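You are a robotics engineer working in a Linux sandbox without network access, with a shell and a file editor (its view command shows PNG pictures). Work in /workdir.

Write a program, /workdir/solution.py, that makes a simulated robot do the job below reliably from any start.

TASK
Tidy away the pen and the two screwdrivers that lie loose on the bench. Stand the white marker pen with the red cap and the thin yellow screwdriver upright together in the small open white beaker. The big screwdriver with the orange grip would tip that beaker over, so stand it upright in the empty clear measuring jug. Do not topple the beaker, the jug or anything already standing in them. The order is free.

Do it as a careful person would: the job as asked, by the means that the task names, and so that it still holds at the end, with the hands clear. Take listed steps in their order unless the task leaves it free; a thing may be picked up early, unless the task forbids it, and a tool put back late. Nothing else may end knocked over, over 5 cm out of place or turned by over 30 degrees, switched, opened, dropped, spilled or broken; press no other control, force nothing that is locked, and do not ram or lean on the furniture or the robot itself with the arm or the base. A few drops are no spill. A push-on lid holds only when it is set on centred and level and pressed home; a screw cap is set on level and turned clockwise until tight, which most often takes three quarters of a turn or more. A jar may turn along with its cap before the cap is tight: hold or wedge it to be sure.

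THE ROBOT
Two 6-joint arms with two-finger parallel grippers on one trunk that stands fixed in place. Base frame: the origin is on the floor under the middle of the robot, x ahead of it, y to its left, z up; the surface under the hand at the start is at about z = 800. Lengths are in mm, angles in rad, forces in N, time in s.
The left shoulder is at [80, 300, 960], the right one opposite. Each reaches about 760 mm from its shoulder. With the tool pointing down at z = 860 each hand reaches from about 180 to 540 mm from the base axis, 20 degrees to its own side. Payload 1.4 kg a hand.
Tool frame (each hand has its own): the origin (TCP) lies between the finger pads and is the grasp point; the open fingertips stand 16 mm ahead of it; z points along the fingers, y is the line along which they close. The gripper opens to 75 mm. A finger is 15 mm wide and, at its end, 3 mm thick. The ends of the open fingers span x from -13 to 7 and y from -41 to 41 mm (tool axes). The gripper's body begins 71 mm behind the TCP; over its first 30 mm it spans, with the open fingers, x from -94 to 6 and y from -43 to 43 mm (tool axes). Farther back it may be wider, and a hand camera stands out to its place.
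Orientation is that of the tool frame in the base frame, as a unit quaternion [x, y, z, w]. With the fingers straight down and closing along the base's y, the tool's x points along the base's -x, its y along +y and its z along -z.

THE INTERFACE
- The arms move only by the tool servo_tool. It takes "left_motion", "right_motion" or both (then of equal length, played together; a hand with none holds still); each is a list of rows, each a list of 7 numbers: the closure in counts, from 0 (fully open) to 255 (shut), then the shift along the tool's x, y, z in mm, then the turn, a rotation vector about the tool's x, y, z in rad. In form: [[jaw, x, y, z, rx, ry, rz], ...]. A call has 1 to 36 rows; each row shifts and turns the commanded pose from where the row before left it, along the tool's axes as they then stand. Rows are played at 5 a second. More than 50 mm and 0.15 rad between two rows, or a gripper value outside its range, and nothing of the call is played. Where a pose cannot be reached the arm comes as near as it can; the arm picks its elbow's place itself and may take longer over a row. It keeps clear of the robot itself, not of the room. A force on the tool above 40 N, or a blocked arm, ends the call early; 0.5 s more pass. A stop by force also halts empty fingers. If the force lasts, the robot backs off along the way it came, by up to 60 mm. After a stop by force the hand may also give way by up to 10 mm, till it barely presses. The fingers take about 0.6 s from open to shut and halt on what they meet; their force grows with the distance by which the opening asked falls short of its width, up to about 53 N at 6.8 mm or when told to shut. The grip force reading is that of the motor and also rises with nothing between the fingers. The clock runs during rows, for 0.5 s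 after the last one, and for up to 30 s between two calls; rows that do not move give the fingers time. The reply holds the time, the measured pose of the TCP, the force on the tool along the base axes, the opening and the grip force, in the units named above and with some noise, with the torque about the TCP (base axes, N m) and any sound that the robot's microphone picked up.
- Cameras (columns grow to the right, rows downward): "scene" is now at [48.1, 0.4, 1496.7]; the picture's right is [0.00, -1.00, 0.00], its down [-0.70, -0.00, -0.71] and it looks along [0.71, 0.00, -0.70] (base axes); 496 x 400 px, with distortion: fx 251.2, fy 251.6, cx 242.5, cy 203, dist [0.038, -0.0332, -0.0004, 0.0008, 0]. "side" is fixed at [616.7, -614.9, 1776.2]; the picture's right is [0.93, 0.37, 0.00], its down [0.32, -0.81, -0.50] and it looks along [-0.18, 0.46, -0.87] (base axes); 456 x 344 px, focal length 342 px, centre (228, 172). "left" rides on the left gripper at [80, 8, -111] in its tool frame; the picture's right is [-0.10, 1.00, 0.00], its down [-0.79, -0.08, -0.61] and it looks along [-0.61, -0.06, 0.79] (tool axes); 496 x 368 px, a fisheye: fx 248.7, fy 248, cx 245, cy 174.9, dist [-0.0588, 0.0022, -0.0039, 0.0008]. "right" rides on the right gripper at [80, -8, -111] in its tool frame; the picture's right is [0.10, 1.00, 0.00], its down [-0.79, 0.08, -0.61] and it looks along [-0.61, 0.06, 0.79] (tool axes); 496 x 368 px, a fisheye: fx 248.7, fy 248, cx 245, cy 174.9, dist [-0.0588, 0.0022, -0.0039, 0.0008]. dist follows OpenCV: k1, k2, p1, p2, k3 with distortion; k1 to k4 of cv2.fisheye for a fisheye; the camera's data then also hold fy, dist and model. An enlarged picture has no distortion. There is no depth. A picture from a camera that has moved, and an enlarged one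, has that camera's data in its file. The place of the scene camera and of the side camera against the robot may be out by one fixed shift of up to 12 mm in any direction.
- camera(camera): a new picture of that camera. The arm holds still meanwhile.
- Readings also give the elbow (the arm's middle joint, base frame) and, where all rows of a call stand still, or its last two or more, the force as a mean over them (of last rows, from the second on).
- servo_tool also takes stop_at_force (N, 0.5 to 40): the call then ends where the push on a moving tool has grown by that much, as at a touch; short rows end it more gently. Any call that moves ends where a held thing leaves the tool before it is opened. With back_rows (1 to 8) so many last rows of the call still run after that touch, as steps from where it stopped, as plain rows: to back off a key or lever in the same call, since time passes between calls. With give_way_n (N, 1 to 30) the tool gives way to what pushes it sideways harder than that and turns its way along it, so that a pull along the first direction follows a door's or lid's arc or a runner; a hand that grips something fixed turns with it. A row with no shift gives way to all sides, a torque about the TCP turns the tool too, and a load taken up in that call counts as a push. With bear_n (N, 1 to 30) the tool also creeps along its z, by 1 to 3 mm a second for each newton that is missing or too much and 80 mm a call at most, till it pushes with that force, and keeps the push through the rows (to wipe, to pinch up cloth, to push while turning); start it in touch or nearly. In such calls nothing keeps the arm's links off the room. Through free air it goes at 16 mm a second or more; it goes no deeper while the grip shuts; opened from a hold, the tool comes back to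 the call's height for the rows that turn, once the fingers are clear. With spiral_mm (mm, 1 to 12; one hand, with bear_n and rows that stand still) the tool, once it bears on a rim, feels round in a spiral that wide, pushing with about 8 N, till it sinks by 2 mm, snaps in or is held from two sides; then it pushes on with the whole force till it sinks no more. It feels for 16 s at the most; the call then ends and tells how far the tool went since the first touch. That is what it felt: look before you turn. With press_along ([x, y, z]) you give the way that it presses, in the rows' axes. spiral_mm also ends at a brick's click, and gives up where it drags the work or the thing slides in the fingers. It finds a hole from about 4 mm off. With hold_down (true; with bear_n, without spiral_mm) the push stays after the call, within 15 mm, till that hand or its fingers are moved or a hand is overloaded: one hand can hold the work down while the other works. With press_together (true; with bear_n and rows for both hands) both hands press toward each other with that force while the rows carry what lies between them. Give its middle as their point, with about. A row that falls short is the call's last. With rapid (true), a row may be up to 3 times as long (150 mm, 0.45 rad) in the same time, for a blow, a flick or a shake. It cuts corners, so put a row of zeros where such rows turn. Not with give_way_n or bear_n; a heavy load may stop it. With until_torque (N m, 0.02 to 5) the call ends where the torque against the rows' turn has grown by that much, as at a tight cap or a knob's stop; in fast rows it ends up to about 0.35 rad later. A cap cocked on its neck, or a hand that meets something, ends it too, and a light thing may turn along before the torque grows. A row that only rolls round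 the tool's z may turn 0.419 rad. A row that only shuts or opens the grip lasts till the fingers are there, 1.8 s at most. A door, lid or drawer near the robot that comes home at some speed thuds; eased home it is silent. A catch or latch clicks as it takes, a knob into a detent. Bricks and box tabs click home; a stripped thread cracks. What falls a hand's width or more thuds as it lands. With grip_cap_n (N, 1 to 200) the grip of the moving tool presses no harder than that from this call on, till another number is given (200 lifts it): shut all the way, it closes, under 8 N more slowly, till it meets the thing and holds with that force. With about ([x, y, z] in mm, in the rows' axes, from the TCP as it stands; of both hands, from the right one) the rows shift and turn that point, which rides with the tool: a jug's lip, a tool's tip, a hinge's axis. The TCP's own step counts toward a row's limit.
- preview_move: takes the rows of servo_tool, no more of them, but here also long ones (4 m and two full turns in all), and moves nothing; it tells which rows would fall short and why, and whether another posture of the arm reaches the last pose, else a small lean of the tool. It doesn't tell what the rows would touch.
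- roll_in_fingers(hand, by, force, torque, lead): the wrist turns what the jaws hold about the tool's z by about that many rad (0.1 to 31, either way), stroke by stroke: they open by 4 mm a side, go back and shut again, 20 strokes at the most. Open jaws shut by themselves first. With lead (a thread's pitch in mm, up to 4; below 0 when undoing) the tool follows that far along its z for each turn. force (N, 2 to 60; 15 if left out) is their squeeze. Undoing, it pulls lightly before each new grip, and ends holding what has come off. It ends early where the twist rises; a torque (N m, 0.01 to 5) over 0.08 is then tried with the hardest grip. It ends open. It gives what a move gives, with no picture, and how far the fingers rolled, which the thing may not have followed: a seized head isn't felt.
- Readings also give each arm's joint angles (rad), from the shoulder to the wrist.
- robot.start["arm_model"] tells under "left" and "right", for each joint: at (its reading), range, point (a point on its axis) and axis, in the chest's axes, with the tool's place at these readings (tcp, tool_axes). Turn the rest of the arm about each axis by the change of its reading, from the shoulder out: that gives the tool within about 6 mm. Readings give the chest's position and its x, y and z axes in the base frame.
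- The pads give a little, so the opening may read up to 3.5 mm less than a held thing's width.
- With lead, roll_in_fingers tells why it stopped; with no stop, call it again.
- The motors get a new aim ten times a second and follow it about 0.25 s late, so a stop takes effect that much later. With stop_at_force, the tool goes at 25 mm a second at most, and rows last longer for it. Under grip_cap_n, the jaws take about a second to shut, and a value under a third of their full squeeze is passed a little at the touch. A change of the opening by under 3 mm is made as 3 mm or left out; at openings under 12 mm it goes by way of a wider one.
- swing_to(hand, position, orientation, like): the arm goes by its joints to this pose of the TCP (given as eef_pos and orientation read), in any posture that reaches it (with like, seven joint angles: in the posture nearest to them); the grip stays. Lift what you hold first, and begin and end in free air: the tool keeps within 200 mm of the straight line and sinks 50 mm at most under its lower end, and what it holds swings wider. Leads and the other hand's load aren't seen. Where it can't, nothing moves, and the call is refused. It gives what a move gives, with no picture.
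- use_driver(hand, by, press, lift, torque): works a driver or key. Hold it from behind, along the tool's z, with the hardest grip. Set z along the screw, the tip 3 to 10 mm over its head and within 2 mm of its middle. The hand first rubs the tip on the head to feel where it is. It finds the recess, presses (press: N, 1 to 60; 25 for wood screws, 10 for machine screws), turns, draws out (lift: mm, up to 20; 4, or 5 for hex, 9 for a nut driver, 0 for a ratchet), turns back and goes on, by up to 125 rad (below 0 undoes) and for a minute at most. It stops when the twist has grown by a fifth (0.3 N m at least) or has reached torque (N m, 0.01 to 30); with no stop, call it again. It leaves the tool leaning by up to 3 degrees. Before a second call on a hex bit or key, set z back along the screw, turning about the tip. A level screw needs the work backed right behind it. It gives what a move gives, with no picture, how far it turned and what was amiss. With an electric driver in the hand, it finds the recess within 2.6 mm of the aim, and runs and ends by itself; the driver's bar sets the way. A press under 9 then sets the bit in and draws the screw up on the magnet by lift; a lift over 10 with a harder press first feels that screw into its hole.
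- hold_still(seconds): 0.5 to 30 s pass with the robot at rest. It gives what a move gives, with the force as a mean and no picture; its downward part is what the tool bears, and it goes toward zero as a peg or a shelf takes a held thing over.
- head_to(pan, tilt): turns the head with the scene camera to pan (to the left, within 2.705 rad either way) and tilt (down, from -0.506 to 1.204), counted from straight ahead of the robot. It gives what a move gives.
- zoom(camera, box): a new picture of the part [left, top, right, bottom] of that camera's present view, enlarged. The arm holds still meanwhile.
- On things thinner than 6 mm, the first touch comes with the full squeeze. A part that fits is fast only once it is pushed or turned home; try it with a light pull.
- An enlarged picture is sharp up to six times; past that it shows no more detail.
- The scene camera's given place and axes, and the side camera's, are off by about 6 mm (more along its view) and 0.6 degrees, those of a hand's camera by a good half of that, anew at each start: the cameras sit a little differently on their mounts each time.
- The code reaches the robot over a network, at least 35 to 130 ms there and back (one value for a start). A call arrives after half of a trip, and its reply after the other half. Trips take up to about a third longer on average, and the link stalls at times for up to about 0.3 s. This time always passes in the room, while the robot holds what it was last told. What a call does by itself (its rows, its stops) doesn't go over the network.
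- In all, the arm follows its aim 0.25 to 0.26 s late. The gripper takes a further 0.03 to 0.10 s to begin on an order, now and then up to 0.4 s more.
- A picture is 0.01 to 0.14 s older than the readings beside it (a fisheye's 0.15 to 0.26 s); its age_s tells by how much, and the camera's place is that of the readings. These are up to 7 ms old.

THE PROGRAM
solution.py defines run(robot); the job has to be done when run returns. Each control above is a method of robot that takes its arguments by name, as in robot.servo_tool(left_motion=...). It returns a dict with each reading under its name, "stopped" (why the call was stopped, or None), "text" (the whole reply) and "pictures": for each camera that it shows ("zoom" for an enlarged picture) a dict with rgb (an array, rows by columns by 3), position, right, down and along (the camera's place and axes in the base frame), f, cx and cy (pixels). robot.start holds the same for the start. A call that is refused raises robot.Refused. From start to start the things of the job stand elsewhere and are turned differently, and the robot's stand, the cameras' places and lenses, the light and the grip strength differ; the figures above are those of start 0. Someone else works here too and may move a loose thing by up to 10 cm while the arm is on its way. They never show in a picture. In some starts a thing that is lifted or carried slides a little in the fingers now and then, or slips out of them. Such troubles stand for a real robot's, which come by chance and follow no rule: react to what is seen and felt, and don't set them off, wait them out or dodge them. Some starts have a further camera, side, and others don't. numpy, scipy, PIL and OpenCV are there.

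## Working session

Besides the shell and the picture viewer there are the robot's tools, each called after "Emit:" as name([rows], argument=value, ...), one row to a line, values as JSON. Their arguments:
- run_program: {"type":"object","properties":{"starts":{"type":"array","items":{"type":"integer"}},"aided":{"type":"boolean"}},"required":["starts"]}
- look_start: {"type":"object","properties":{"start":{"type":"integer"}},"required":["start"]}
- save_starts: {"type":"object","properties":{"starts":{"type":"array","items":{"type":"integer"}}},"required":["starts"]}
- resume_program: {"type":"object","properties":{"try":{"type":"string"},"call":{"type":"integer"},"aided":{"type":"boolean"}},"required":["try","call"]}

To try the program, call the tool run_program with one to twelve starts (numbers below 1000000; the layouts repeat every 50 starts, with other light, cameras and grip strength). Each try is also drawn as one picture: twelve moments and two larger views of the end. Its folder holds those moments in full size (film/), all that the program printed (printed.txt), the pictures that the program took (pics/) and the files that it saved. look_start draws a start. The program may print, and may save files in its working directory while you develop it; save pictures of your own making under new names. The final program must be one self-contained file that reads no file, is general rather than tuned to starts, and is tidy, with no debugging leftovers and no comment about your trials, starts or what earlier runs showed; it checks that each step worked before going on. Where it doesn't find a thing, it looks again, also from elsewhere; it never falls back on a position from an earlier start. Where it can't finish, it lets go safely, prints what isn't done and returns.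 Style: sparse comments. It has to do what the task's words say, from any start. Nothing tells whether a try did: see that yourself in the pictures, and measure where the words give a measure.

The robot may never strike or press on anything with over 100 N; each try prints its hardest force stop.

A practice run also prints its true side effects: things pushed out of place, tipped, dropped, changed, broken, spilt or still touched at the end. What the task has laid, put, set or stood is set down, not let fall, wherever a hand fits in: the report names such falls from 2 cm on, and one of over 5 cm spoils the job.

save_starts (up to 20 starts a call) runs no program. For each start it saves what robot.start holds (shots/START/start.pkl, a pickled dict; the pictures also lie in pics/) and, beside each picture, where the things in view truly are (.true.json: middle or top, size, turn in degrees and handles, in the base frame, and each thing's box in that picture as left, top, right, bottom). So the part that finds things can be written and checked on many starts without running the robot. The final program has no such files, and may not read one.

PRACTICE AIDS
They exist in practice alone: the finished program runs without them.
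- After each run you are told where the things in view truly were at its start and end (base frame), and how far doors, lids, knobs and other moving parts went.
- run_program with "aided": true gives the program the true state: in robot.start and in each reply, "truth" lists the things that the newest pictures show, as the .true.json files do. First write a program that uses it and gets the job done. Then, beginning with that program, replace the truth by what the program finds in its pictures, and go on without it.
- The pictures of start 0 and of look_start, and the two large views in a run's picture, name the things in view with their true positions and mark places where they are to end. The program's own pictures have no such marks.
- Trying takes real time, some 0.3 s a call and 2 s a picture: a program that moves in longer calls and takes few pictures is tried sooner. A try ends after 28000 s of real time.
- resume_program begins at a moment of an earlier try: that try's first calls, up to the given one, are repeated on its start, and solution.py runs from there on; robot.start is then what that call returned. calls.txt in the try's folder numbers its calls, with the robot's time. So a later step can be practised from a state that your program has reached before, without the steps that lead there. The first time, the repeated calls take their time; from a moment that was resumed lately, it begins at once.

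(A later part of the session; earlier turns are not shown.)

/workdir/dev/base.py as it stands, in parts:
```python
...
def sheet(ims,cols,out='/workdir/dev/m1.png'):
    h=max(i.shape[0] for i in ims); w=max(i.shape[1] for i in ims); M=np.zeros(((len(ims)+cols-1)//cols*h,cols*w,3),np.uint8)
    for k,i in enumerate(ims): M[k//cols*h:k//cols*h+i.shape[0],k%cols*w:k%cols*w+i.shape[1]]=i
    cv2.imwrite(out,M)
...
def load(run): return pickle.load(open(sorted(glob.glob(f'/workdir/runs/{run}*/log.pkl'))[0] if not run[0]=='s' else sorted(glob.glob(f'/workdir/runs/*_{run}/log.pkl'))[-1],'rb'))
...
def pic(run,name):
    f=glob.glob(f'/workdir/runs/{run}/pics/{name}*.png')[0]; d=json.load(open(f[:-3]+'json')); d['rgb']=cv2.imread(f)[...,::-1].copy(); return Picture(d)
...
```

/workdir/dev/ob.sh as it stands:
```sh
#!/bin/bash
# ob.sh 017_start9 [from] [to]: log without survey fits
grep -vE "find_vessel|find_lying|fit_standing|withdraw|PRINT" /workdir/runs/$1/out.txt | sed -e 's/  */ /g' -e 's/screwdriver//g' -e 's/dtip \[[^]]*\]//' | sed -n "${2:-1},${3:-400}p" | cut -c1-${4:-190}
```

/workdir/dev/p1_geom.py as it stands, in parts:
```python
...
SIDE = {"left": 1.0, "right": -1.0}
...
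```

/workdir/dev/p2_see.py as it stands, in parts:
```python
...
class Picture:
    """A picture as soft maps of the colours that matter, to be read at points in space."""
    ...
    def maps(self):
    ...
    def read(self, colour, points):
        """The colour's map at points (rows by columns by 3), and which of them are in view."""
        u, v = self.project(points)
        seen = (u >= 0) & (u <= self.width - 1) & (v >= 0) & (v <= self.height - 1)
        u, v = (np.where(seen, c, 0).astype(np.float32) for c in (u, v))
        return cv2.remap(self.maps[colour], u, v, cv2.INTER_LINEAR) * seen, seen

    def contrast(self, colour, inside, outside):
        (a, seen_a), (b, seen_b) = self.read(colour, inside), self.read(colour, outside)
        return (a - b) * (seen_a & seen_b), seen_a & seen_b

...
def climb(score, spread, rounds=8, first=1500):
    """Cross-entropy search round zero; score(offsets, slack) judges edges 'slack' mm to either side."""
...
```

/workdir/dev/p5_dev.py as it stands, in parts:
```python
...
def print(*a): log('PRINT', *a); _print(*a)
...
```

```bash
cd /workdir/dev; ./ob.sh 024_start87 1 45 200; cat sv.py
```

```text
[ 13.5 #15] survey left ['marker pen', 'thin ', 'big '] shift [0. 0. 0.] (4.7s)
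[ 13.5 #15] choose_grasp marker pen left turned=False slant -30 cost 0.78 later 1.31 lay [495.6 181.1 817.9] (5.5s)
[ 34.6 #21] see_below marker pen q 0.73 d [ 6.9 -4.6 6.9] ang 4.1 err [ 4. -0.7 6.9] #9
[ 34.6 #21] see_below marker pen q 0.72 d [ 7. -4.2 7.2] ang 3.8 err [ 4. -0.4 7.2] #10
[ 37.8 #25] see_below marker pen q 0.73 d [ 8.6 -3.5 -6.6] ang 0.3 err [12.6 -4.2 0.4] #11
[ 37.8 #25] see_below marker pen q 0.67 d [ 9.9 -2.8 -7.3] ang 1.6 err [13.7 -3.9 -0.4] #12
[ 41.5 #30] see_below marker pen q 0.76 d [ 8.5 -4.5 -6.6] ang 0.4 err [21. -8.8 -6.3] #13
[ 41.5 #30] see_below marker pen q 0.77 d [ 4.1 -1.8 -2.9] ang 1.0 err [16.6 -6.2 -2.6] #14
[ 42.8 #32] check_vessel beaker q 0.89 d [-0.3 -0.2 0. ] at [645.9 91.5 800. ] err [18.9 -8.5] #15
[ 42.8 #33] check_vessel jug q 0.73 d [-0.1 -0. 0. ] at [555. -72.4 800. ] err [ 14.9 -11.6] #16
[ 42.8 #33] come_over (7.3s)
[ 48.7 #39] descend height 7.5 off [1.8 0.1 7.5] lag [ -4. -0.2 -15.5] (0.0s)
[ 49.5 #41] pick marker pen q 0.55 d [-13.8 4.8 1.8] ang 0.6 err [ 2.8 -1.3 6.8] #17
[ 49.5 #41] pick SETBACK the marker pen is not between the fingers
[ 59.2 #50] survey left ['marker pen', 'thin ', 'big '] shift [ 19.4 -10.4 0. ] (4.5s)
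[ 59.2 #50] choose_grasp marker pen left turned=False slant -30 cost 1.01 later 1.86 lay [515.1 171. 817.9] (4.4s)
[ 81.8 #59] see_below marker pen q 0.63 d [-11.9 6. 8.2] ang 2.5 err [ 4.5 -0.7 8.2] #27
[ 81.8 #59] see_below marker pen q 0.58 d [-13.4 6.5 9.4] ang 2.8 err [ 3. -0.2 9.4] #28
[ 85.0 #63] see_below marker pen q 0.67 d [11.1 -1.7 -9.2] ang 1.2 err [15.7 -2.1 -1. ] #29
[ 85.0 #63] see_below marker pen q 0.71 d [ 6. 0.4 -4.8] ang 1.8 err [10.7 0.1 3.4] #30
[ 88.2 #67] see_below marker pen q 0.77 d [ 6.1 -2.9 -5.6] ang 0.9 err [16.7 -3. -2.2] #31
[ 88.2 #67] see_below marker pen q 0.74 d [ 6.4 -3.2 -6.1] ang 0.8 err [17. -3.3 -2.7] #32
[ 95.6 #76] see_below marker pen q 0.83 d [ 1. -2.4 -1.9] ang 0.1 err [17.7 -5.4 -4.1] #33
[ 95.6 #76] see_below marker pen q 0.83 d [ 1. -2.5 -1.9] ang 0.4 err [17.7 -5.5 -4.1] #34
[ 97.1 #78] check_vessel beaker q 0.87 d [ 0.2 -0.4 0. ] at [647.4 91.7 800. ] err [20.4 -8.3] #35
[ 97.1 #79] check_vessel jug q 0.72 d [0.4 0. 0. ] at [556.3 -71.8 800. ] err [ 16.3 -11. ] #36
[ 97.1 #79] come_over (7.1s)
[ 102.9 #85] descend height 9.5 off [-0.3 0.3 9.5] lag [ 0.1 -2.2 -12.1] (0.0s)
[ 103.7 #87] pick marker pen q 0.55 d [-15.6 2.8 1.3] ang 0.8 err [ 2.2 -2.4 6.8] #37
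[ 103.7 #87] pick SETBACK the marker pen is not between the fingers
[ 113.2 #96] survey left ['marker pen', 'thin ', 'big '] shift [ 20. -10.1 0. ] (4.4s)
[ 113.2 #96] choose_grasp big  right turned=False slant -20 cost 0.24 later 0.93 lay [ 513.6 -297.6 817.1] (2.4s)
[ 128.3 #100] see_below big  q 0.87 d [-13.9 13.4 -3.8] ang 0.2 err [ 1.3 4.2 -2.3] #47
[ 128.3 #100] see_below big  q 0.87 d [-13.9 13.4 -3.8] ang 0.2 err [ 1.3 4.2 -2.3] #48
[ 131.8 #104] see_below big  q 0.86 d [-0.1 -0.7 -0.4] ang 0.2 err [ 1.2 3.6 -2.8] #49
[ 131.8 #104] see_below big  q 0.86 d [ 0.2 -0.7 -0.6] ang 0.3 err [ 1.5 3.6 -2.9] #50
[ 133.5 #106] check_vessel beaker q 0.88 d [ 0.1 -0.1 0. ] at [633.2 104.3 800. ] err [6.2 4.3] #51
[ 133.5 #107] check_vessel jug q 0.72 d [ 0.2 -0. 0. ] at [542.1 -59.6 800. ] err [2. 1.2] #52
[ 133.5 #107] come_over (4.5s)
[ 141.4 #115] descend height 1.5 off [0.8 0.3 1.5] lag [ -4. -0.3 -15.4] (0.0s)
[ 142.2 #117] pick big  q 0.84 d [-1. -0. 0.4] ang 0.7 err [ 0.5 3.3 -1.1] #53
[ 144.0 #118] set_opening 0 -> width 32.5 (0.0s)
[ 146.8 #121] see_in_hand big  q 0.63 d [-0.7 -1.1 0. ] ang 0.7 err [ 0.6 3.9 -1. ] #54
[ 146.8 #121] pick pinch 148.5 at [ 0. -1.1 0.2] axis [-0.94, -0.01, 0.35] w 32.5 (0.2s)
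[ 153.7 #124] see_in_hand big  q 0.68 d [-0. 0.2 -0. ] ang 1.7 err [-2.4 -0.3 -1.9] #55
exec(open('/workdir/dev/base.py').read())
# usage: sv.py run cols scale i,j,k
L=load(sys.argv[1]); show(L,[int(i) for i in sys.argv[4].split(',')],int(sys.argv[2]),float(sys.argv[3]))
```

View /workdir/runs/024_start86/film.png

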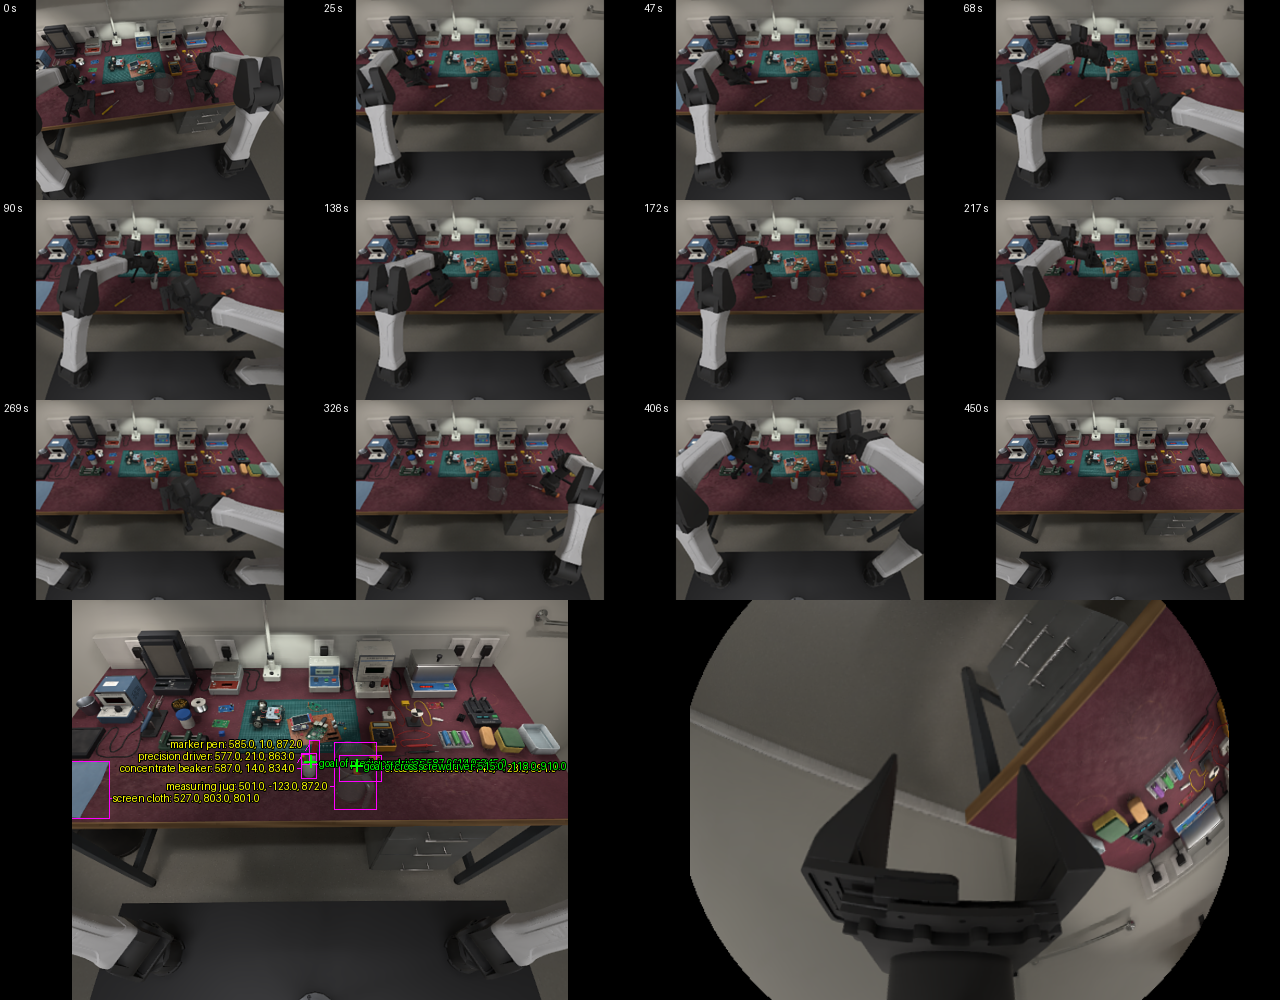

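```bash
cd /workdir/dev; ./ob.sh 024_start86 1 400 220 | tail -42; python sv.py 024_start87 3 0.85 9,11,13,17,33,37
```

```text
[ 355.9 #317] come_over (2.9s)
[ 364.3 #326] descend height -3.6 off [ 0.9 0.5 -3.6] lag [ -3.5 1.1 -14.7] (0.0s)
[ 365.1 #328] pick big  q 0.85 d [1.2 3.3 3.9] ang 0.1 err [ -4.1 2.6 -16.8] #142
[ 367.1 #329] set_opening 0 -> width 24.4 (0.0s)
[ 369.9 #332] see_in_hand big  q 0.87 d [ 2.5 0.3 -0.1] ang 0.7 err [ -5.7 5.2 -14.9] #143
[ 369.9 #332] pick pinch 177.8 at [ 0. 2. 15.4] axis [-0.89, 0.01, -0.45] w 24.4 (0.3s)
[ 369.9 #333] check_vessel beaker q 0.81 d [-0.1 0. 0. ] at [581.9 17.2 800. ] err [-5.1 3.2] #144
[ 369.9 #334] check_vessel jug q 0.62 d [0.2 0.1 0. ] at [ 509.4 -117.5 800. ] err [-4.8 0.7] #145
[ 394.2 #342] aim_camera jug q 0.77 turn [-0.9 -1.2 0.1] range 4.6 #146
[ 395.4 #344] see_in_hand big  q 0.78 d [-0.2 0.2 -0.8] ang 0.4 err [10.9 -4. 2.1] #147
[ 395.4 #345] check_vessel jug q 0.58 d [0.1 0.5 0. ] at [ 509.5 -117. 800. ] err [-4.6 1.2] #148
[ 395.4 #347] aim_camera jug q 0.69 turn [-0.3 -3.9 -1.4] range 6.9 #149
[ 395.4 #347] locate big  q 0.47 d [-9.8 -3.9 -8.4] ang 5.2 relerr [ 10.6 -3.3 -10.4] tip [-49.2 -0. 161.1] ax [0.13, -0.16] views 2 #150
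[ 397.5 #348] bring_over_vessel pinch 178.7 droop 12.4 cost 0.69 spot [ 2.5 -4.3 11. ] axis [0.1, -0.17, 0.98] way [-0.02, 0.03, 1.0] z [0.8, 0.1, -0.59] shift [-0.3 1.8 0. ] (1.0s)
[ 397.5 #349] check_vessel jug q 0.62 d [-0. -0.3 0. ] at [ 519.3 -113.4 800. ] err [5.1 4.8] #151
[ 397.5 #351] aim_camera jug q 0.68 turn [-0.4 -4.2 -3.2] range 5.6 #152
[ 397.5 #351] locate big  q 0.47 d [ 4.8 -1.1 2.3] ang 0.4 relerr [13.7 -3.4 -8.3] tip [ -1.7 -0. 170.4] ax [0.12, -0.18] views 2 #153
[ 397.5 #351] steer 152 views 2 droop 10.1 (0.3s)
[ 404.3 #357] descend height 72.6 off [-1.4 2.8 72.6] lag [ 0.1 -0.2 11. ] (0.0s)
[ 404.3 #358] check_vessel jug q 0.57 d [-0.5 0.1 0. ] at [ 514. -112.3 800. ] err [-0.1 5.9] #154
[ 404.3 #360] aim_camera jug q 0.72 turn [-0.6 -3.9 -2.1] range 7.3 #155
[ 404.3 #360] locate big  q 0.50 d [-10.8 1.9 6.7] ang 1.5 relerr [ 7.1 -1.8 -1.6] tip [-11.6 -2.6 89.6] ax [0.11, -0.16] views 2 #156
[ 406.6 #363] check_vessel jug q 0.58 d [0.4 0.1 0. ] at [ 525.3 -114. 800. ] err [11.1 4.2] #157
[ 406.6 #365] aim_camera jug q 0.75 turn [-0.6 -3.4 -3.5] range 3.4 #158
[ 406.6 #365] locate big  q 0.52 d [-2.4 1.2 0.1] ang 1.7 relerr [ 6.5 -1.1 -1.9] tip [ 3.7 -3. 82.9] ax [0.08, -0.15] views 2 #159
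[ 406.6 #365] steer 74 views 2 droop 3.3 (0.7s)
[ 413.2 #371] descend height 6.0 off [-0.7 0.5 6. ] lag [ 2.4 -0.6 7.2] (0.0s)
[ 413.2 #372] check_vessel jug q 0.57 d [-0.5 -0.3 0. ] at [ 527.2 -115.5 800. ] err [13. 2.7] #160
[ 413.2 #374] aim_camera jug q 0.78 turn [-0.5 -3.9 -3.9] range 1.9 #161
[ 413.2 #374] locate big  q 0.54 d [-0.8 -1.6 0.6] ang 0.4 relerr [ 5.8 -0.9 -1.1] tip [ 4.8 -9.1 16.9] ax [0.08, -0.15] views 2 #162
[ 415.5 #377] check_vessel jug q 0.56 d [-0. 0.1 0. ] at [ 528. -113.7 800. ] err [13.9 4.5] #163
[ 415.5 #379] aim_camera jug q 0.77 turn [-0.5 -4. -4.2] range 4.0 #164
[ 415.5 #379] locate big  q 0.54 d [ 0.7 -1.6 0.4] ang 0.5 relerr [ 5.6 -1.4 -0.8] tip [ 5. -8.2 17. ] ax [0.08, -0.15] views 2 #165
[ 415.5 #379] steer 7 views 2 droop 2.3 (0.9s)
[ 422.0 #386] descend height -0.4 off [ 4.9 1.2 -0.4] lag [ -2.3 -1.2 -11.4] (0.0s)
[ 422.0 #387] check_vessel jug q 0.55 d [-0. -0.1 0. ] at [ 527.3 -112.2 800. ] err [13.2 6. ] #166
[ 422.0 #389] aim_camera jug q 0.76 turn [-0.6 -3.9 -4. ] range 5.2 #167
[ 422.0 #389] locate big  q 0.53 d [-0.1 1.5 -0.6] ang 0.4 relerr [ 5. -1.6 -1. ] tip [19.5 -2.2 9.9] ax [0.03, -0.17] views 2 #168
[ 422.0 #389] lower_in (2.3s)
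[ 424.9 #390] set_opening 73 -> width 72.8 (0.0s)
[ 424.9 #390] stand (3.3s)
[ 449.9 #408] survey left [] shift [-2.5 -6.8 0. ] (2.3s)
```

View /workdir/dev/m1.png

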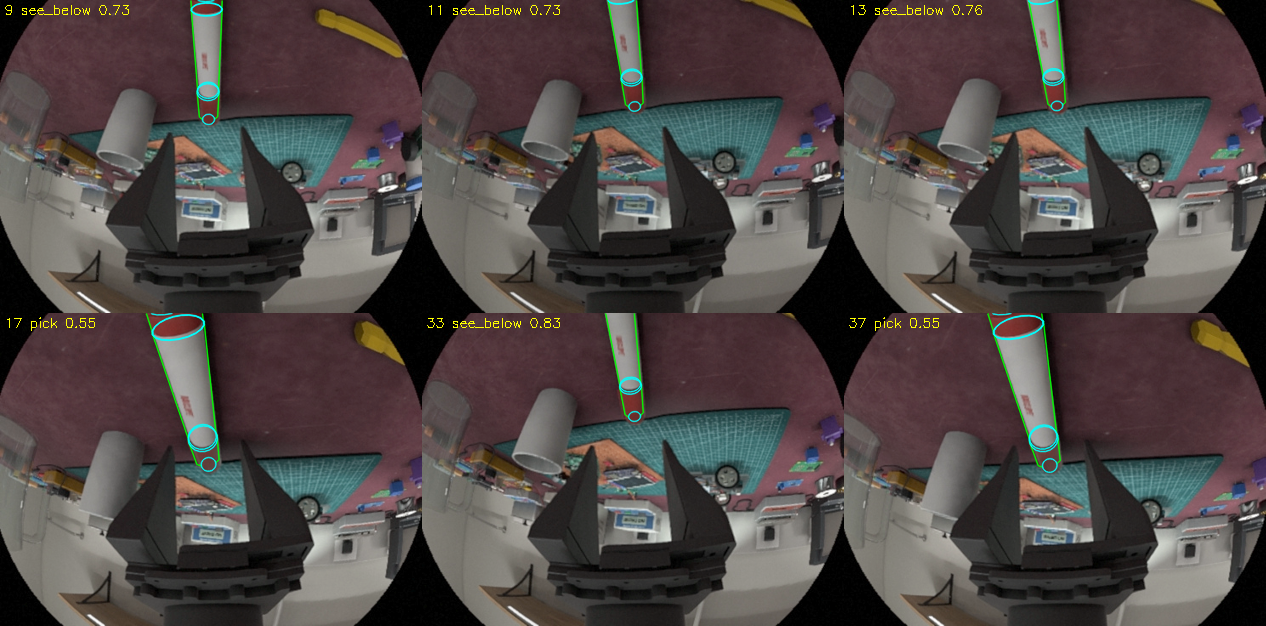

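```bash
cd /workdir/dev; ./ob.sh 024_start86 1 400 220 | tail -62 | head -24; python sv.py 024_start86 3 0.8 138,142,143; sed -n '317,331p' /workdir/runs/024_start86/calls.txt | cut -c1-200; grep -h "pick pinch" /workdir/runs/02[04]*/out.txt /workdir/runs/01[789]*/out.txt | sed -e 's/.*pinch//' | awk '{print}' | sed -e 's/[][,]/ /g' | awk '{print $1, $5, $NF=="" ? "" : $(NF-1)}' | sort -k2 -n | tail -12
```

```text
[ 299.5 #270] check_vessel jug q 0.59 d [-0.1 0. 0. ] at [ 519.2 -124.5 800. ] err [ 5.1 -6.3] #123
[ 299.5 #270] come_over (7.4s)
[ 304.6 #275] descend height 12.9 off [ 0.9 -0.6 12.9] lag [ -2.9 -0.3 -18.9] (0.0s)
[ 305.5 #277] pick big  q 0.90 d [ -0.1 1.2 -12.2] ang 0.1 err [ 4.8 -5.6 -10.3] #124
[ 307.3 #278] set_opening 0 -> width 31.9 (0.0s)
[ 310.1 #281] see_in_hand big  q 0.83 d [ 3.5 -2.7 -0.2] ang 5.5 err [ 7.6 -6.8 -11.5] #125
[ 310.1 #281] pick pinch 57.3 at [ 0. 1.4 12.7] axis [-0.98, 0.09, 0.18] w 31.9 (0.3s)
[ 319.7 #285] see_in_hand big  q 0.86 d [-1.2 -0.6 0. ] ang 0.3 err [ 2.5 13.2 -13.9] #126
[ 327.2 #293] descend height 0.7 off [0. 0.3 0.7] lag [ -1.9 1.3 -12.7] (0.0s)
[ 329.6 #295] set_opening 63 -> width 62.7 (0.0s)
[ 329.6 #295] lay (0.3s)
[ 338.6 #304] survey left ['big '] shift [-0.6 -8. 0. ] (3.3s)
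[ 338.6 #304] choose_grasp big  right turned=False slant 26 cost 0.04 later 0.23 lay None (0.4s)
[ 348.5 #308] see_below big  q 0.87 d [ -7.5 7.2 -17.1] ang 1.9 err [ -4.7 1.4 -15.6] #136
[ 348.5 #308] see_below big  q 0.86 d [ -7.5 7. -16.9] ang 1.9 err [ -4.8 1.3 -15.4] #137
[ 348.5 #308] choose_grasp big  right turned=False slant 26 cost 0.04 later 0.16 lay None (0.5s)
[ 354.2 #314] see_below big  q 0.87 d [-0.6 -2.1 -1.7] ang 0.1 err [ -5.3 -0.7 -17.3] #138
[ 354.2 #314] see_below big  q 0.85 d [-0.7 -2.2 -0.8] ang 0.1 err [ -5.4 -0.8 -16.5] #139
[ 355.9 #316] check_vessel beaker q 0.81 d [0.3 0.1 0. ] at [582. 17.1 800. ] err [-5. 3.1] #140
[ 355.9 #317] check_vessel jug q 0.61 d [ 0. -0.1 0. ] at [ 509.2 -117.6 800. ] err [-5. 0.6] #141
[ 355.9 #317] come_over (2.9s)
[ 364.3 #326] descend height -3.6 off [ 0.9 0.5 -3.6] lag [ -3.5 1.1 -14.7] (0.0s)
[ 365.1 #328] pick big  q 0.85 d [1.2 3.3 3.9] ang 0.1 err [ -4.1 2.6 -16.8] #142
[ 367.1 #329] set_opening 0 -> width 24.4 (0.0s)
317 356.2 s zoom
318 357.2 s servo_tool
319 358.2 s servo_tool
320 359.2 s servo_tool
321 360.3 s servo_tool
322 361.1 s servo_tool
323 361.9 s servo_tool
324 362.7 s servo_tool
325 363.5 s servo_tool
326 364.3 s servo_tool
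327 365.1 s servo_tool
328 365.2 s camera
329 367.1 s servo_tool
330 369.1 s servo_tool
331 369.9 s servo_tool
102.4 17.9 10.6
107.2 17.9 10.6
104.0 18.1 10.8
98.9 18.5 10.7
40.4 18.9 10.5
80.5 19.4 9.3
102.6 20.1 9.3
107.3 20.3 10.5
100.5 20.4 9.5
101.1 20.9 10.6
104.2 23.4 10.8
84.5 25.1 10.5
```

View /workdir/dev/m1.png

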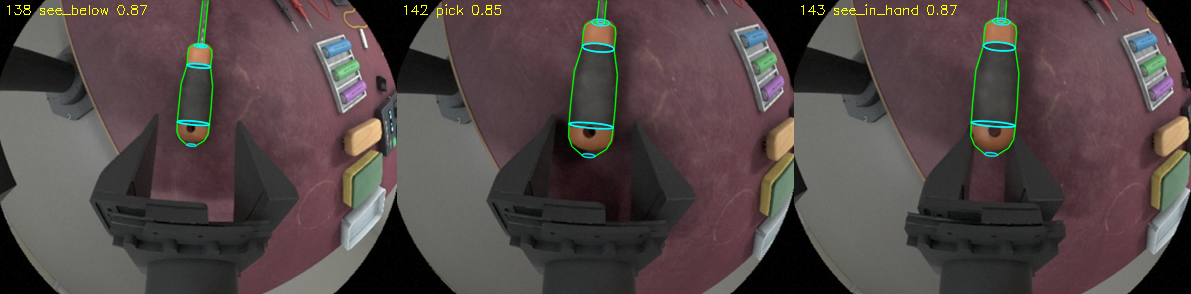

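```bash
cd /workdir/dev; cat base.py | head -60; ls /workdir/shots | tr '\n' ' '; python - <<'E'
import re,glob,numpy as np
for d in sorted(glob.glob('/workdir/runs/02[04]_*')):
    hand=None; out={}
    for l in open(d+'/out.txt'):
        m=re.search(r'choose_grasp (\w+) \w+ (left|right).*slant (-?\d+)',l)
        if m: name,hand,sl=m[1],m[2],int(m[3])
        m=re.search(r'pick pinch ([\d.]+) at \[(.*?)\].* w ([\d.]+)',l)
        if m:
            z=float(m[2].split()[2]); r={'marker':9,'thin':5.4,'big':15}[name]; s=np.radians(abs(sl))
            exp=(16*np.cos(s)+6*np.sin(s)-r)/np.cos(s)
            out.setdefault(hand,[]).append(f'{name[0]}{z-exp:+.0f}')
    print(d[-11:],out)
E
```

```text
import sys,time,pickle,glob; sys.path.insert(0,'/workdir/dev')
from tab import truth
for f in ('p1_geom','p2_see','p3_plan'): exec(compile(open(f'/workdir/dev/{f}.py').read(),f,'exec'))
NAMES={'marker pen':PEN,'precision driver':THIN,'cross screwdriver':BIG}
np.set_printoptions(precision=1,suppress=True,linewidth=170)
def true_rod(t):
    sh=NAMES[t['name']]; y,e=rad(t['yaw']),rad(t['tilt']); d=level(y)*np.cos(e)
    d=d+np.sin(e)*UP*(1 if sh is PEN else -1); ax=d if sh is PEN else -d
    return Rod(sh,np.array(t['centre'])-ax*sh.length/2,ax)
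def true_vessel(t):
    c=t['centre']; f=np.array([c[0],c[1],800.]); d=level(rad(t['yaw']))
    return replace(BEAKER,foot=f) if 'beaker' in t['name'] else replace(JUG,foot=f-14*d,handle=d)
def draw(pic,things,scale=1.0,gamma=0.8):
    im=cv2.resize((255*(pic.data['rgb'][...,::-1]/255.)**gamma).astype(np.uint8),None,fx=scale,fy=scale,interpolation=cv2.INTER_CUBIC)
    def line(P,col=(0,255,0)):
        u,v=pic.project(np.array(P)); 
        cv2.polylines(im,[np.rint(((np.c_[u,v].clip(-3e3,3e3)+.5)*scale-.5)*8).astype(np.int32)],False,col,1,cv2.LINE_AA,3)
    for t in things:
        if isinstance(t,Rod):
            n=unit(np.cross(t.axis,t.tip-pic.eye)); m=np.cross(n,t.axis); o=t.shape.outline
            for sg in(-1,1): line(t.at(o[:,0])+sg*o[:,1:]*n)
            a=np.linspace(0,6.3,20)[:,None]
            for c,pts in t.shape.sections:
                for s,r in (pts[0],pts[-1]): line(t.at(s)+r*(np.cos(a)*n+np.sin(a)*m),(255,255,0))
        else:
            c=level(np.linspace(0,6.3,40)); line(t.foot+t.foot_radius*c); line(t.rim+t.rim_radius*c)
            if t.handle is not None: line([t.foot+r*t.handle+h*UP for r,h in((60,130),(93,130),(93,35))])
    return im
def sheet(ims,cols,out='/workdir/dev/m1.png'):
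    h=max(i.shape[0] for i in ims); w=max(i.shape[1] for i in ims); M=np.zeros(((len(ims)+cols-1)//cols*h,cols*w,3),np.uint8)
    for k,i in enumerate(ims): M[k//cols*h:k//cols*h+i.shape[0],k%cols*w:k%cols*w+i.shape[1]]=i
    cv2.imwrite(out,M)
SH={s.name:s for s in SHAPES}
def unpic(d):
    d=dict(d); d['rgb']=cv2.imdecode(d['rgb'],1); return Picture(d)
def unrod(t): return Rod(SH[t[0]].reversed() if t[1] else SH[t[0]],t[2],t[3])
def unves(t): return replace(BEAKER if t[0]=='beaker' else JUG,foot=t[1],handle=t[2])
class FakeArm:
    def __init__(s,h): s.hand=h; s.q=PARKED; s.width=75
    def balls(s): return arm_balls(s.hand,s.q,s.width)
def world_from(e):
    w=World({h:FakeArm(h) for h in SIDE}); pics=[unpic(p) for p in e['pics']]
    for t in e['things']:
        if len(t)==4: w.rods[t[0]]=unrod(t)
        else: w.vessels[t[0]]=unves(t)
    w.bench=BenchMap(pics,[*w.rods.values(),*w.vessels.values()]); w.eye=pics[0].eye; return w
def load(run): return pickle.load(open(sorted(glob.glob(f'/workdir/runs/{run}*/log.pkl'))[0] if not run[0]=='s' else sorted(glob.glob(f'/workdir/runs/*_{run}/log.pkl'))[-1],'rb'))
def show(L,idx,cols=4,scale=0.8,out='/workdir/dev/m1.png'):
    ims=[]
    for i in idx:
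        e=L[i]
        if e['tag']=='map': ims+=[draw(unpic(p),[unrod(t) if len(t)==4 else unves(t) for t in e['things']],scale) for p in e['pics']]; continue
        im=draw(unpic(e['pic']),[unrod(e['fit']) if 'fit' in e else unves(e['vessel'])],scale)
        cv2.putText(im,f"{i} {e['tag']} {e['q']:.2f}",(4,14),0,0.45,(0,255,255),1); ims.append(im)
        ims+=[draw(unpic(p),[unrod(e['fit'])],scale) for p in e.get('more',[])]
    sheet(ims,cols,out)
import json
exec(compile(open('/workdir/dev/p4_job.py').read(),'p4_job','exec'))
def pic(run,name):
    f=glob.glob(f'/workdir/runs/{run}/pics/{name}*.png')[0]; d=json.load(open(f[:-3]+'json')); d['rgb']=cv2.imread(f)[...,::-1].copy(); return Picture(d)
0 1 10 11 12 13 14 15 16 17 18 19 2 20 21 22 23 24 25 26 27 28 29 3 4 5 6 7 8 9 020_start10 {'left': ['m-1', 't+4'], 'right': ['b+10', 'b+8']}
020_start12 {'left': ['m-1', 't-5', 't-0'], 'right': ['b+3']}
020_start14 {'left': ['m-3', 't+2', 't-1'], 'right': ['b+7']}
020_start15 {'left': ['m-2', 't+7', 't+5'], 'right': ['b-7', 'b-1']}
020_start18 {'left': ['m-0', 't+0', 't+4'], 'right': ['b+2']}
020_start23 {'left': ['m-0', 'm+1', 't+3', 't+5'], 'right': ['b-8', 'b+1']}
020_start24 {'left': ['m-4', 'm-13', 't+1'], 'right': ['b+1']}
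020_start28 {'left': ['m-3', 'm-12', 't-1'], 'right': ['b+1']}
/020_start3 {'left': ['m-8', 't-8', 't-3'], 'right': ['b+1']}
020_start74 {'left': ['m+1', 'm-6', 't+6'], 'right': ['b-2']}
024_start34 {'left': ['m+8', 'm+0', 't+7', 't+6'], 'right': ['b+7', 'b+4']}
024_start36 {'left': ['m-8', 't-5', 't-4'], 'right': ['b-2', 'b-8']}
024_start37 {'right': ['b-5', 'b+7', 'b-3']}
024_start84 {'left': ['m+3', 'm-3', 't+8'], 'right': ['b+1', 'b+4']}
024_start86 {'left': ['m-2', 't+2', 't+5'], 'right': ['b+11', 'b+13']}
024_start87 {'right': ['b-2', 'b+3']}
```

```bash
cd /workdir/dev; ls /workdir/runs/024_start86/pics | head -8; ls /workdir/runs/024_start86/ /workdir/runs/024_start86/film; python - <<'E'
exec(open('/workdir/dev/base.py').read())
ims=[]
for s in (0,3,10,15):
    st=pickle.load(open(f'/workdir/shots/{s}/start.pkl','rb'))
    d=st['pictures']['right']; im=(255*(d['rgb'][...,::-1]/255.)**0.6).astype(np.uint8)[90:330,80:420]
    ims.append(cv2.resize(im,None,fx=1.8,fy=1.8,interpolation=cv2.INTER_CUBIC))
    print({k:v for k,v in d.items() if k in('f','fy','cx','cy')}, st['right_width'])
sheet(ims,2)
E
```

```text
000_left.json
000_left.png
000_right.json
000_right.png
000_scene.json
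000_scene.png
000_side.json
000_side.png
/workdir/runs/024_start86/:
calls.txt
film
film.png
log.pkl
out.txt
pics
printed.txt
solution.py

/workdir/runs/024_start86/film:
00_0s.png
01_25s.png
02_47s.png
03_68s.png
04_90s.png
05_138s.png
06_172s.png
07_217s.png
08_269s.png
09_326s.png
10_406s.png
11_450s.png
{'f': 248.7, 'cx': 245.0, 'cy': 174.9, 'fy': 248.0} 74.9
{'f': 248.7, 'cx': 245.0, 'cy': 174.9, 'fy': 248.0} 75.1
{'f': 248.7, 'cx': 245.0, 'cy': 174.9, 'fy': 248.0} 75.0
{'f': 248.7, 'cx': 245.0, 'cy': 174.9, 'fy': 248.0} 75.0
```

View /workdir/dev/m1.png

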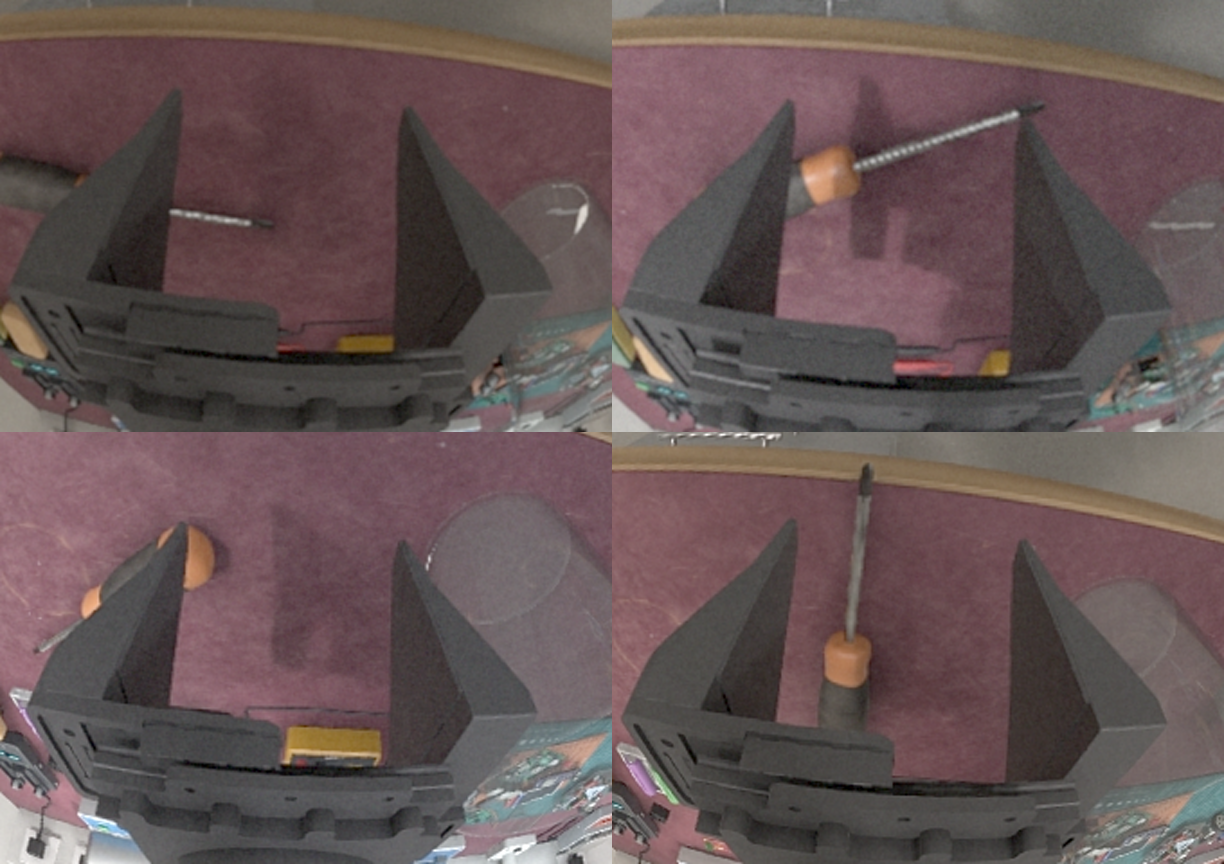

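```bash
cd /workdir/dev; cat > t30.py <<'E'
exec(open('/workdir/dev/base.py').read())
S=[pickle.load(open(f'/workdir/shots/{s}/start.pkl','rb')) for s in range(30)]
ims=[]
for hand in SIDE:
    m=np.mean([Picture(st['pictures'][hand]).maps['steel'] for st in S],axis=0)
    mb=np.mean([Picture(st['pictures'][hand]).maps['black'] for st in S],axis=0)
    st=S[0]; p=Picture(st['pictures'][hand]); P=np.array(st[hand+'_eef_pos']); R=Rotation.from_quat(st[hand+'_orientation']).as_matrix()
    print(hand,(p.eye-P)@R)
    p.maps['m']=m.astype(np.float32)
    for side in (-1,1):
        out=[];inn=[]
        for z in (14,10,5,0,-8,-16,-24,-32,-40,-48,-56):
            y=np.arange(41,90,0.2)[::-1]-4; pts=np.c_[np.full(len(y),6),side*y,np.full(len(y),z)]
            v=p.read('m',(P+pts@R.T)[None])[0][0]; lo=np.median(v[:40]) ; out.append(round(y[np.argmax(v>(lo+v.max())/2)]-37.5,1))
        for z in (14,10,5,0,-8,-16,-24,-32,-40):
            x=np.arange(-120,6,0.2); pts=np.c_[x,np.full(len(x),side*37.5),np.full(len(x),z)]
            v=p.read('m',(P+pts@R.T)[None])[0][0]; lo=v.min(); k=np.argmin(v); inn.append(round(x[k+np.argmax(v[k:]>(lo+0.7)/2)],1))
        print(side,out,inn)
    ims+= [cv2.resize(cv2.cvtColor((255*x[90:330,80:420]).astype(np.uint8),cv2.COLOR_GRAY2BGR),None,fx=1.5,fy=1.5) for x in (m,mb)]
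sheet(ims,2)
E
python t30.py
```

```text
left [  81.1    7.9 -110.9]
-1 [np.float64(5.3), np.float64(5.1), np.float64(5.5), np.float64(5.9), np.float64(7.5), np.float64(10.7), np.float64(13.7), np.float64(16.5), np.float64(19.5), np.float64(22.7), np.float64(25.1)] [np.float64(-11.8), np.float64(-14.0), np.float64(-16.4), np.float64(-20.0), np.float64(-24.2), np.float64(-29.8), np.float64(-35.4), np.float64(-40.8), np.float64(-44.6)]
1 [np.float64(6.3), np.float64(6.5), np.float64(6.7), np.float64(7.5), np.float64(8.3), np.float64(10.7), np.float64(13.9), np.float64(16.7), np.float64(19.9), np.float64(23.5), np.float64(25.1)] [np.float64(-11.0), np.float64(-15.6), np.float64(-18.6), np.float64(-20.4), np.float64(-24.0), np.float64(-28.0), np.float64(-29.2), np.float64(-28.8), np.float64(-29.8)]
right [  81.    -7.8 -110.8]
-1 [np.float64(4.9), np.float64(4.9), np.float64(5.1), np.float64(6.5), np.float64(7.5), np.float64(10.1), np.float64(14.1), np.float64(16.3), np.float64(19.7), np.float64(23.3), np.float64(23.9)] [np.float64(-12.2), np.float64(-20.0), np.float64(-21.6), np.float64(-24.6), np.float64(-26.8), np.float64(-24.4), np.float64(-25.6), np.float64(-27.6), np.float64(-33.4)]
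1 [np.float64(5.1), np.float64(4.7), np.float64(4.9), np.float64(4.7), np.float64(5.7), np.float64(7.7), np.float64(9.5), np.float64(12.9), np.float64(17.3), np.float64(22.1), np.float64(22.3)] [np.float64(-12.8), np.float64(-15.0), np.float64(-20.6), np.float64(-22.0), np.float64(-25.6), np.float64(-30.8), np.float64(-37.0), np.float64(-41.6), np.float64(-46.4)]
```

View /workdir/dev/m1.png

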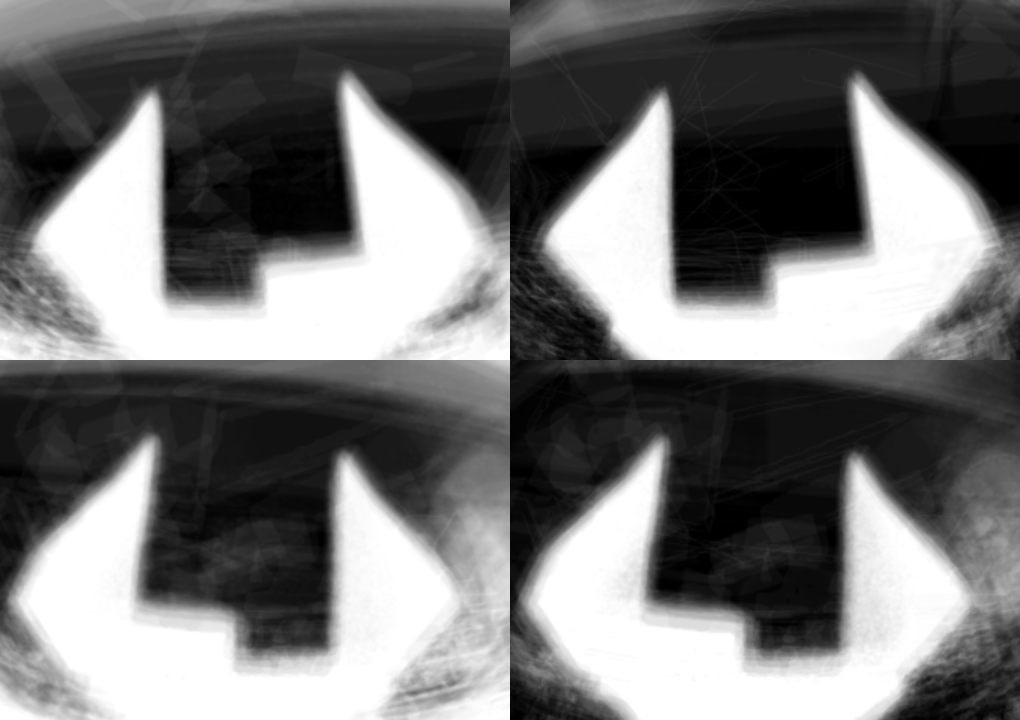

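```bash
cd /workdir/dev; cat > t31.py <<'E'
exec(open('/workdir/dev/base.py').read())
S=[pickle.load(open(f'/workdir/shots/{s}/start.pkl','rb')) for s in range(30)]
OUT=np.array([(14,4.6),(5,5.2),(-8,7.3),(-16,10),(-32,16),(-48,22.5)]); INN=np.array([(14,-12.),(0,-21),(-16,-30),(-40,-45)])
def edges(out,inn):
    zo=np.linspace(14,-48,16); zi=np.linspace(14,-40,16)
    o=np.c_[np.full(16,6.),37.5+np.interp(-zo,-out[:,0],out[:,1]),zo]; i=np.c_[np.interp(-zi,-inn[:,0],inn[:,1]),np.full(16,37.5),zi]
    e=np.vstack([o,i]); w=np.repeat([[0,1.,0],[0,-1,0]],16,0)
    return np.vstack([e,e*(1,-1,1)]),np.vstack([w,-w])
def score(p,P,R,e,w,offs,slack):
    a,b=(P+((e+k*slack*w)[None]-offs[:,None])@R.T for k in(-1,1))
    return p.contrast('black',a,b)[0]
def fit(p,P,R,e,w):
    o=climb(lambda offs,slack: score(p,P,R,e,w,offs,slack).mean(1),np.full(3,4.))
    return o,score(p,P,R,e,w,o[None],2.5).mean()
D=[(Picture(st['pictures'][h]),np.array(st[h+'_eef_pos']),Rotation.from_quat(st[h+'_orientation']).as_matrix()) for st in S for h in SIDE]
for it in range(3):
    e,w=edges(OUT,INN); F=[fit(*d,e,w) for d in D]; O=np.array([f[0] for f in F]); m=O.mean(0)
    print('mean',m,O[::2].mean(0),O[1::2].mean(0),'sd',O.std(0),'q',np.percentile([f[1] for f in F],[0,10,50,100]).round(2).tolist())
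    O=O-m
    def tot(out,inn):
        e,w=edges(out,inn); return np.mean([score(*d,e,w,o[None],1.0).mean() for d,o in zip(D,O)])
    for rep in range(2):
      for A,steps in((OUT,np.arange(-1.5,1.6,.25)),(INN,np.arange(-6,6.1,1))):
        for k in range(len(A)):
            v0=A[k,1]; r=[]
            for s in steps: A[k,1]=v0+s; r.append(tot(OUT,INN))
            A[k,1]=v0+steps[np.argmax(r)]
    print(OUT.tolist(),INN.tolist())
e,w=edges(OUT,INN)
for d in sorted(glob.glob('/workdir/runs/02[04]_*')):
    run=d.split('/')[-1]; out=[]
    for h in SIDE:
        p=pic(run,'000_'+h); st=S[0]
        R=Rotation.from_quat(st[h+'_orientation']).as_matrix(); p0=Picture(st['pictures'][h]); rel=p0.axes@R; R2=p.axes.T@rel
        P=p.eye-R2@((p0.eye-np.array(st[h+'_eef_pos']))@R)
        o,q=fit(p,P,R2,e,w); out.append(f'{h} {o} along {rel[2]@o:+.1f} q {q:.2f}')
    print(run,*out)
E
python t31.py
```

```text
mean [-0.9  0.1  3.5] [-1.2 -0.1  3.4] [-0.6  0.2  3.5] sd [2.8 1.9 3. ] q [0.55, 0.64, 0.88, 0.96]
[[14.0, 3.0999999999999996], [5.0, 4.45], [-8.0, 6.8], [-16.0, 9.25], [-32.0, 16.0], [-48.0, 22.5]] [[14.0, -1.0], [0.0, -15.0], [-16.0, -24.0], [-40.0, -41.0]]
mean [-0.4  0.   1.1] [-0.6 -0.2  1.3] [-0.1  0.3  1. ] sd [2.6 1.9 2.1] q [0.56, 0.63, 0.9, 0.97]
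[[14.0, 2.8499999999999996], [5.0, 4.7], [-8.0, 6.8], [-16.0, 9.25], [-32.0, 16.0], [-48.0, 22.75]] [[14.0, -2.0], [0.0, -15.0], [-16.0, -24.0], [-40.0, -41.0]]
mean [-0.3  0.   1.1] [-0.6 -0.2  1.3] [-0.   0.3  0.9] sd [2.6 1.9 2.1] q [0.56, 0.63, 0.91, 0.97]
[[14.0, 2.8499999999999996], [5.0, 4.45], [-8.0, 6.8], [-16.0, 9.25], [-32.0, 16.0], [-48.0, 22.75]] [[14.0, -1.0], [0.0, -15.0], [-16.0, -23.0], [-40.0, -41.0]]
020_start10 left [-3.3 -1.7  1.9] along +3.6 q 0.90 right [ 2.4  1.6 -2.6] along -3.4 q 0.59
020_start12 left [-0.7 -1.8  2.4] along +2.4 q 0.97 right [ 2.3 -3.1 -0.6] along -2.1 q 0.84
020_start14 left [0.1 0.5 3.7] along +2.8 q 0.96 right [ 4.2 -1.1 -3.8] along -5.6 q 0.87
020_start15 left [-0.7 -1.9  2.5] along +2.6 q 0.96 right [-1.5  0.9  0.6] along +1.5 q 0.85
020_start18 left [-1.5 -1.9  4.1] along +4.2 q 0.94 right [ 1.5 -3.2  0.5] along -0.7 q 0.59
020_start23 left [2.8 1.4 3.7] along +1.1 q 0.95 right [0.3 3.5 0. ] along +0.0 q 0.87
020_start24 left [-4.6  1.9  2.8] along +4.9 q 0.92 right [-2.4  3.   1.4] along +2.7 q 0.82
020_start28 left [-4.1 -1.6  1.8] along +4.1 q 0.94 right [-1.  -0.8  1.1] along +1.4 q 0.63
020_start3 left [-5.8 -1.8  5.4] along +7.9 q 0.56 right [0.9 0.2 1.6] along +0.7 q 0.82
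020_start74 left [-2.4 -1.4 -1.2] along +0.6 q 0.91 right [-2.9  2.3  2.4] along +3.8 q 0.83
024_start34 left [-3.5  4.8 -0.3] along +1.6 q 0.95 right [ 1.5 -0.4 -3.8] along -3.9 q 0.87
024_start36 left [-2.8 -1.6  4.7] along +5.5 q 0.95 right [-3.9 -2.6  3.6] along +5.1 q 0.83
024_start37 left [-1.5  0.6 -2.7] along -1.2 q 0.95 right [-1.4  0.1 -1. ] along +0.0 q 0.93
024_start84 left [-1.   1.2  1.3] along +1.6 q 0.95 right [-3.1  1.1 -2. ] along +0.4 q 0.88
024_start86 left [-0.1 -0.3  0.6] along +0.5 q 0.95 right [ 3.9 -1.7 -5.7] along -7.0 q 0.84
024_start87 left [2.8 1.8 3.3] along +0.8 q 0.98 right [0.6 0.4 0. ] along -0.4 q 0.93
```

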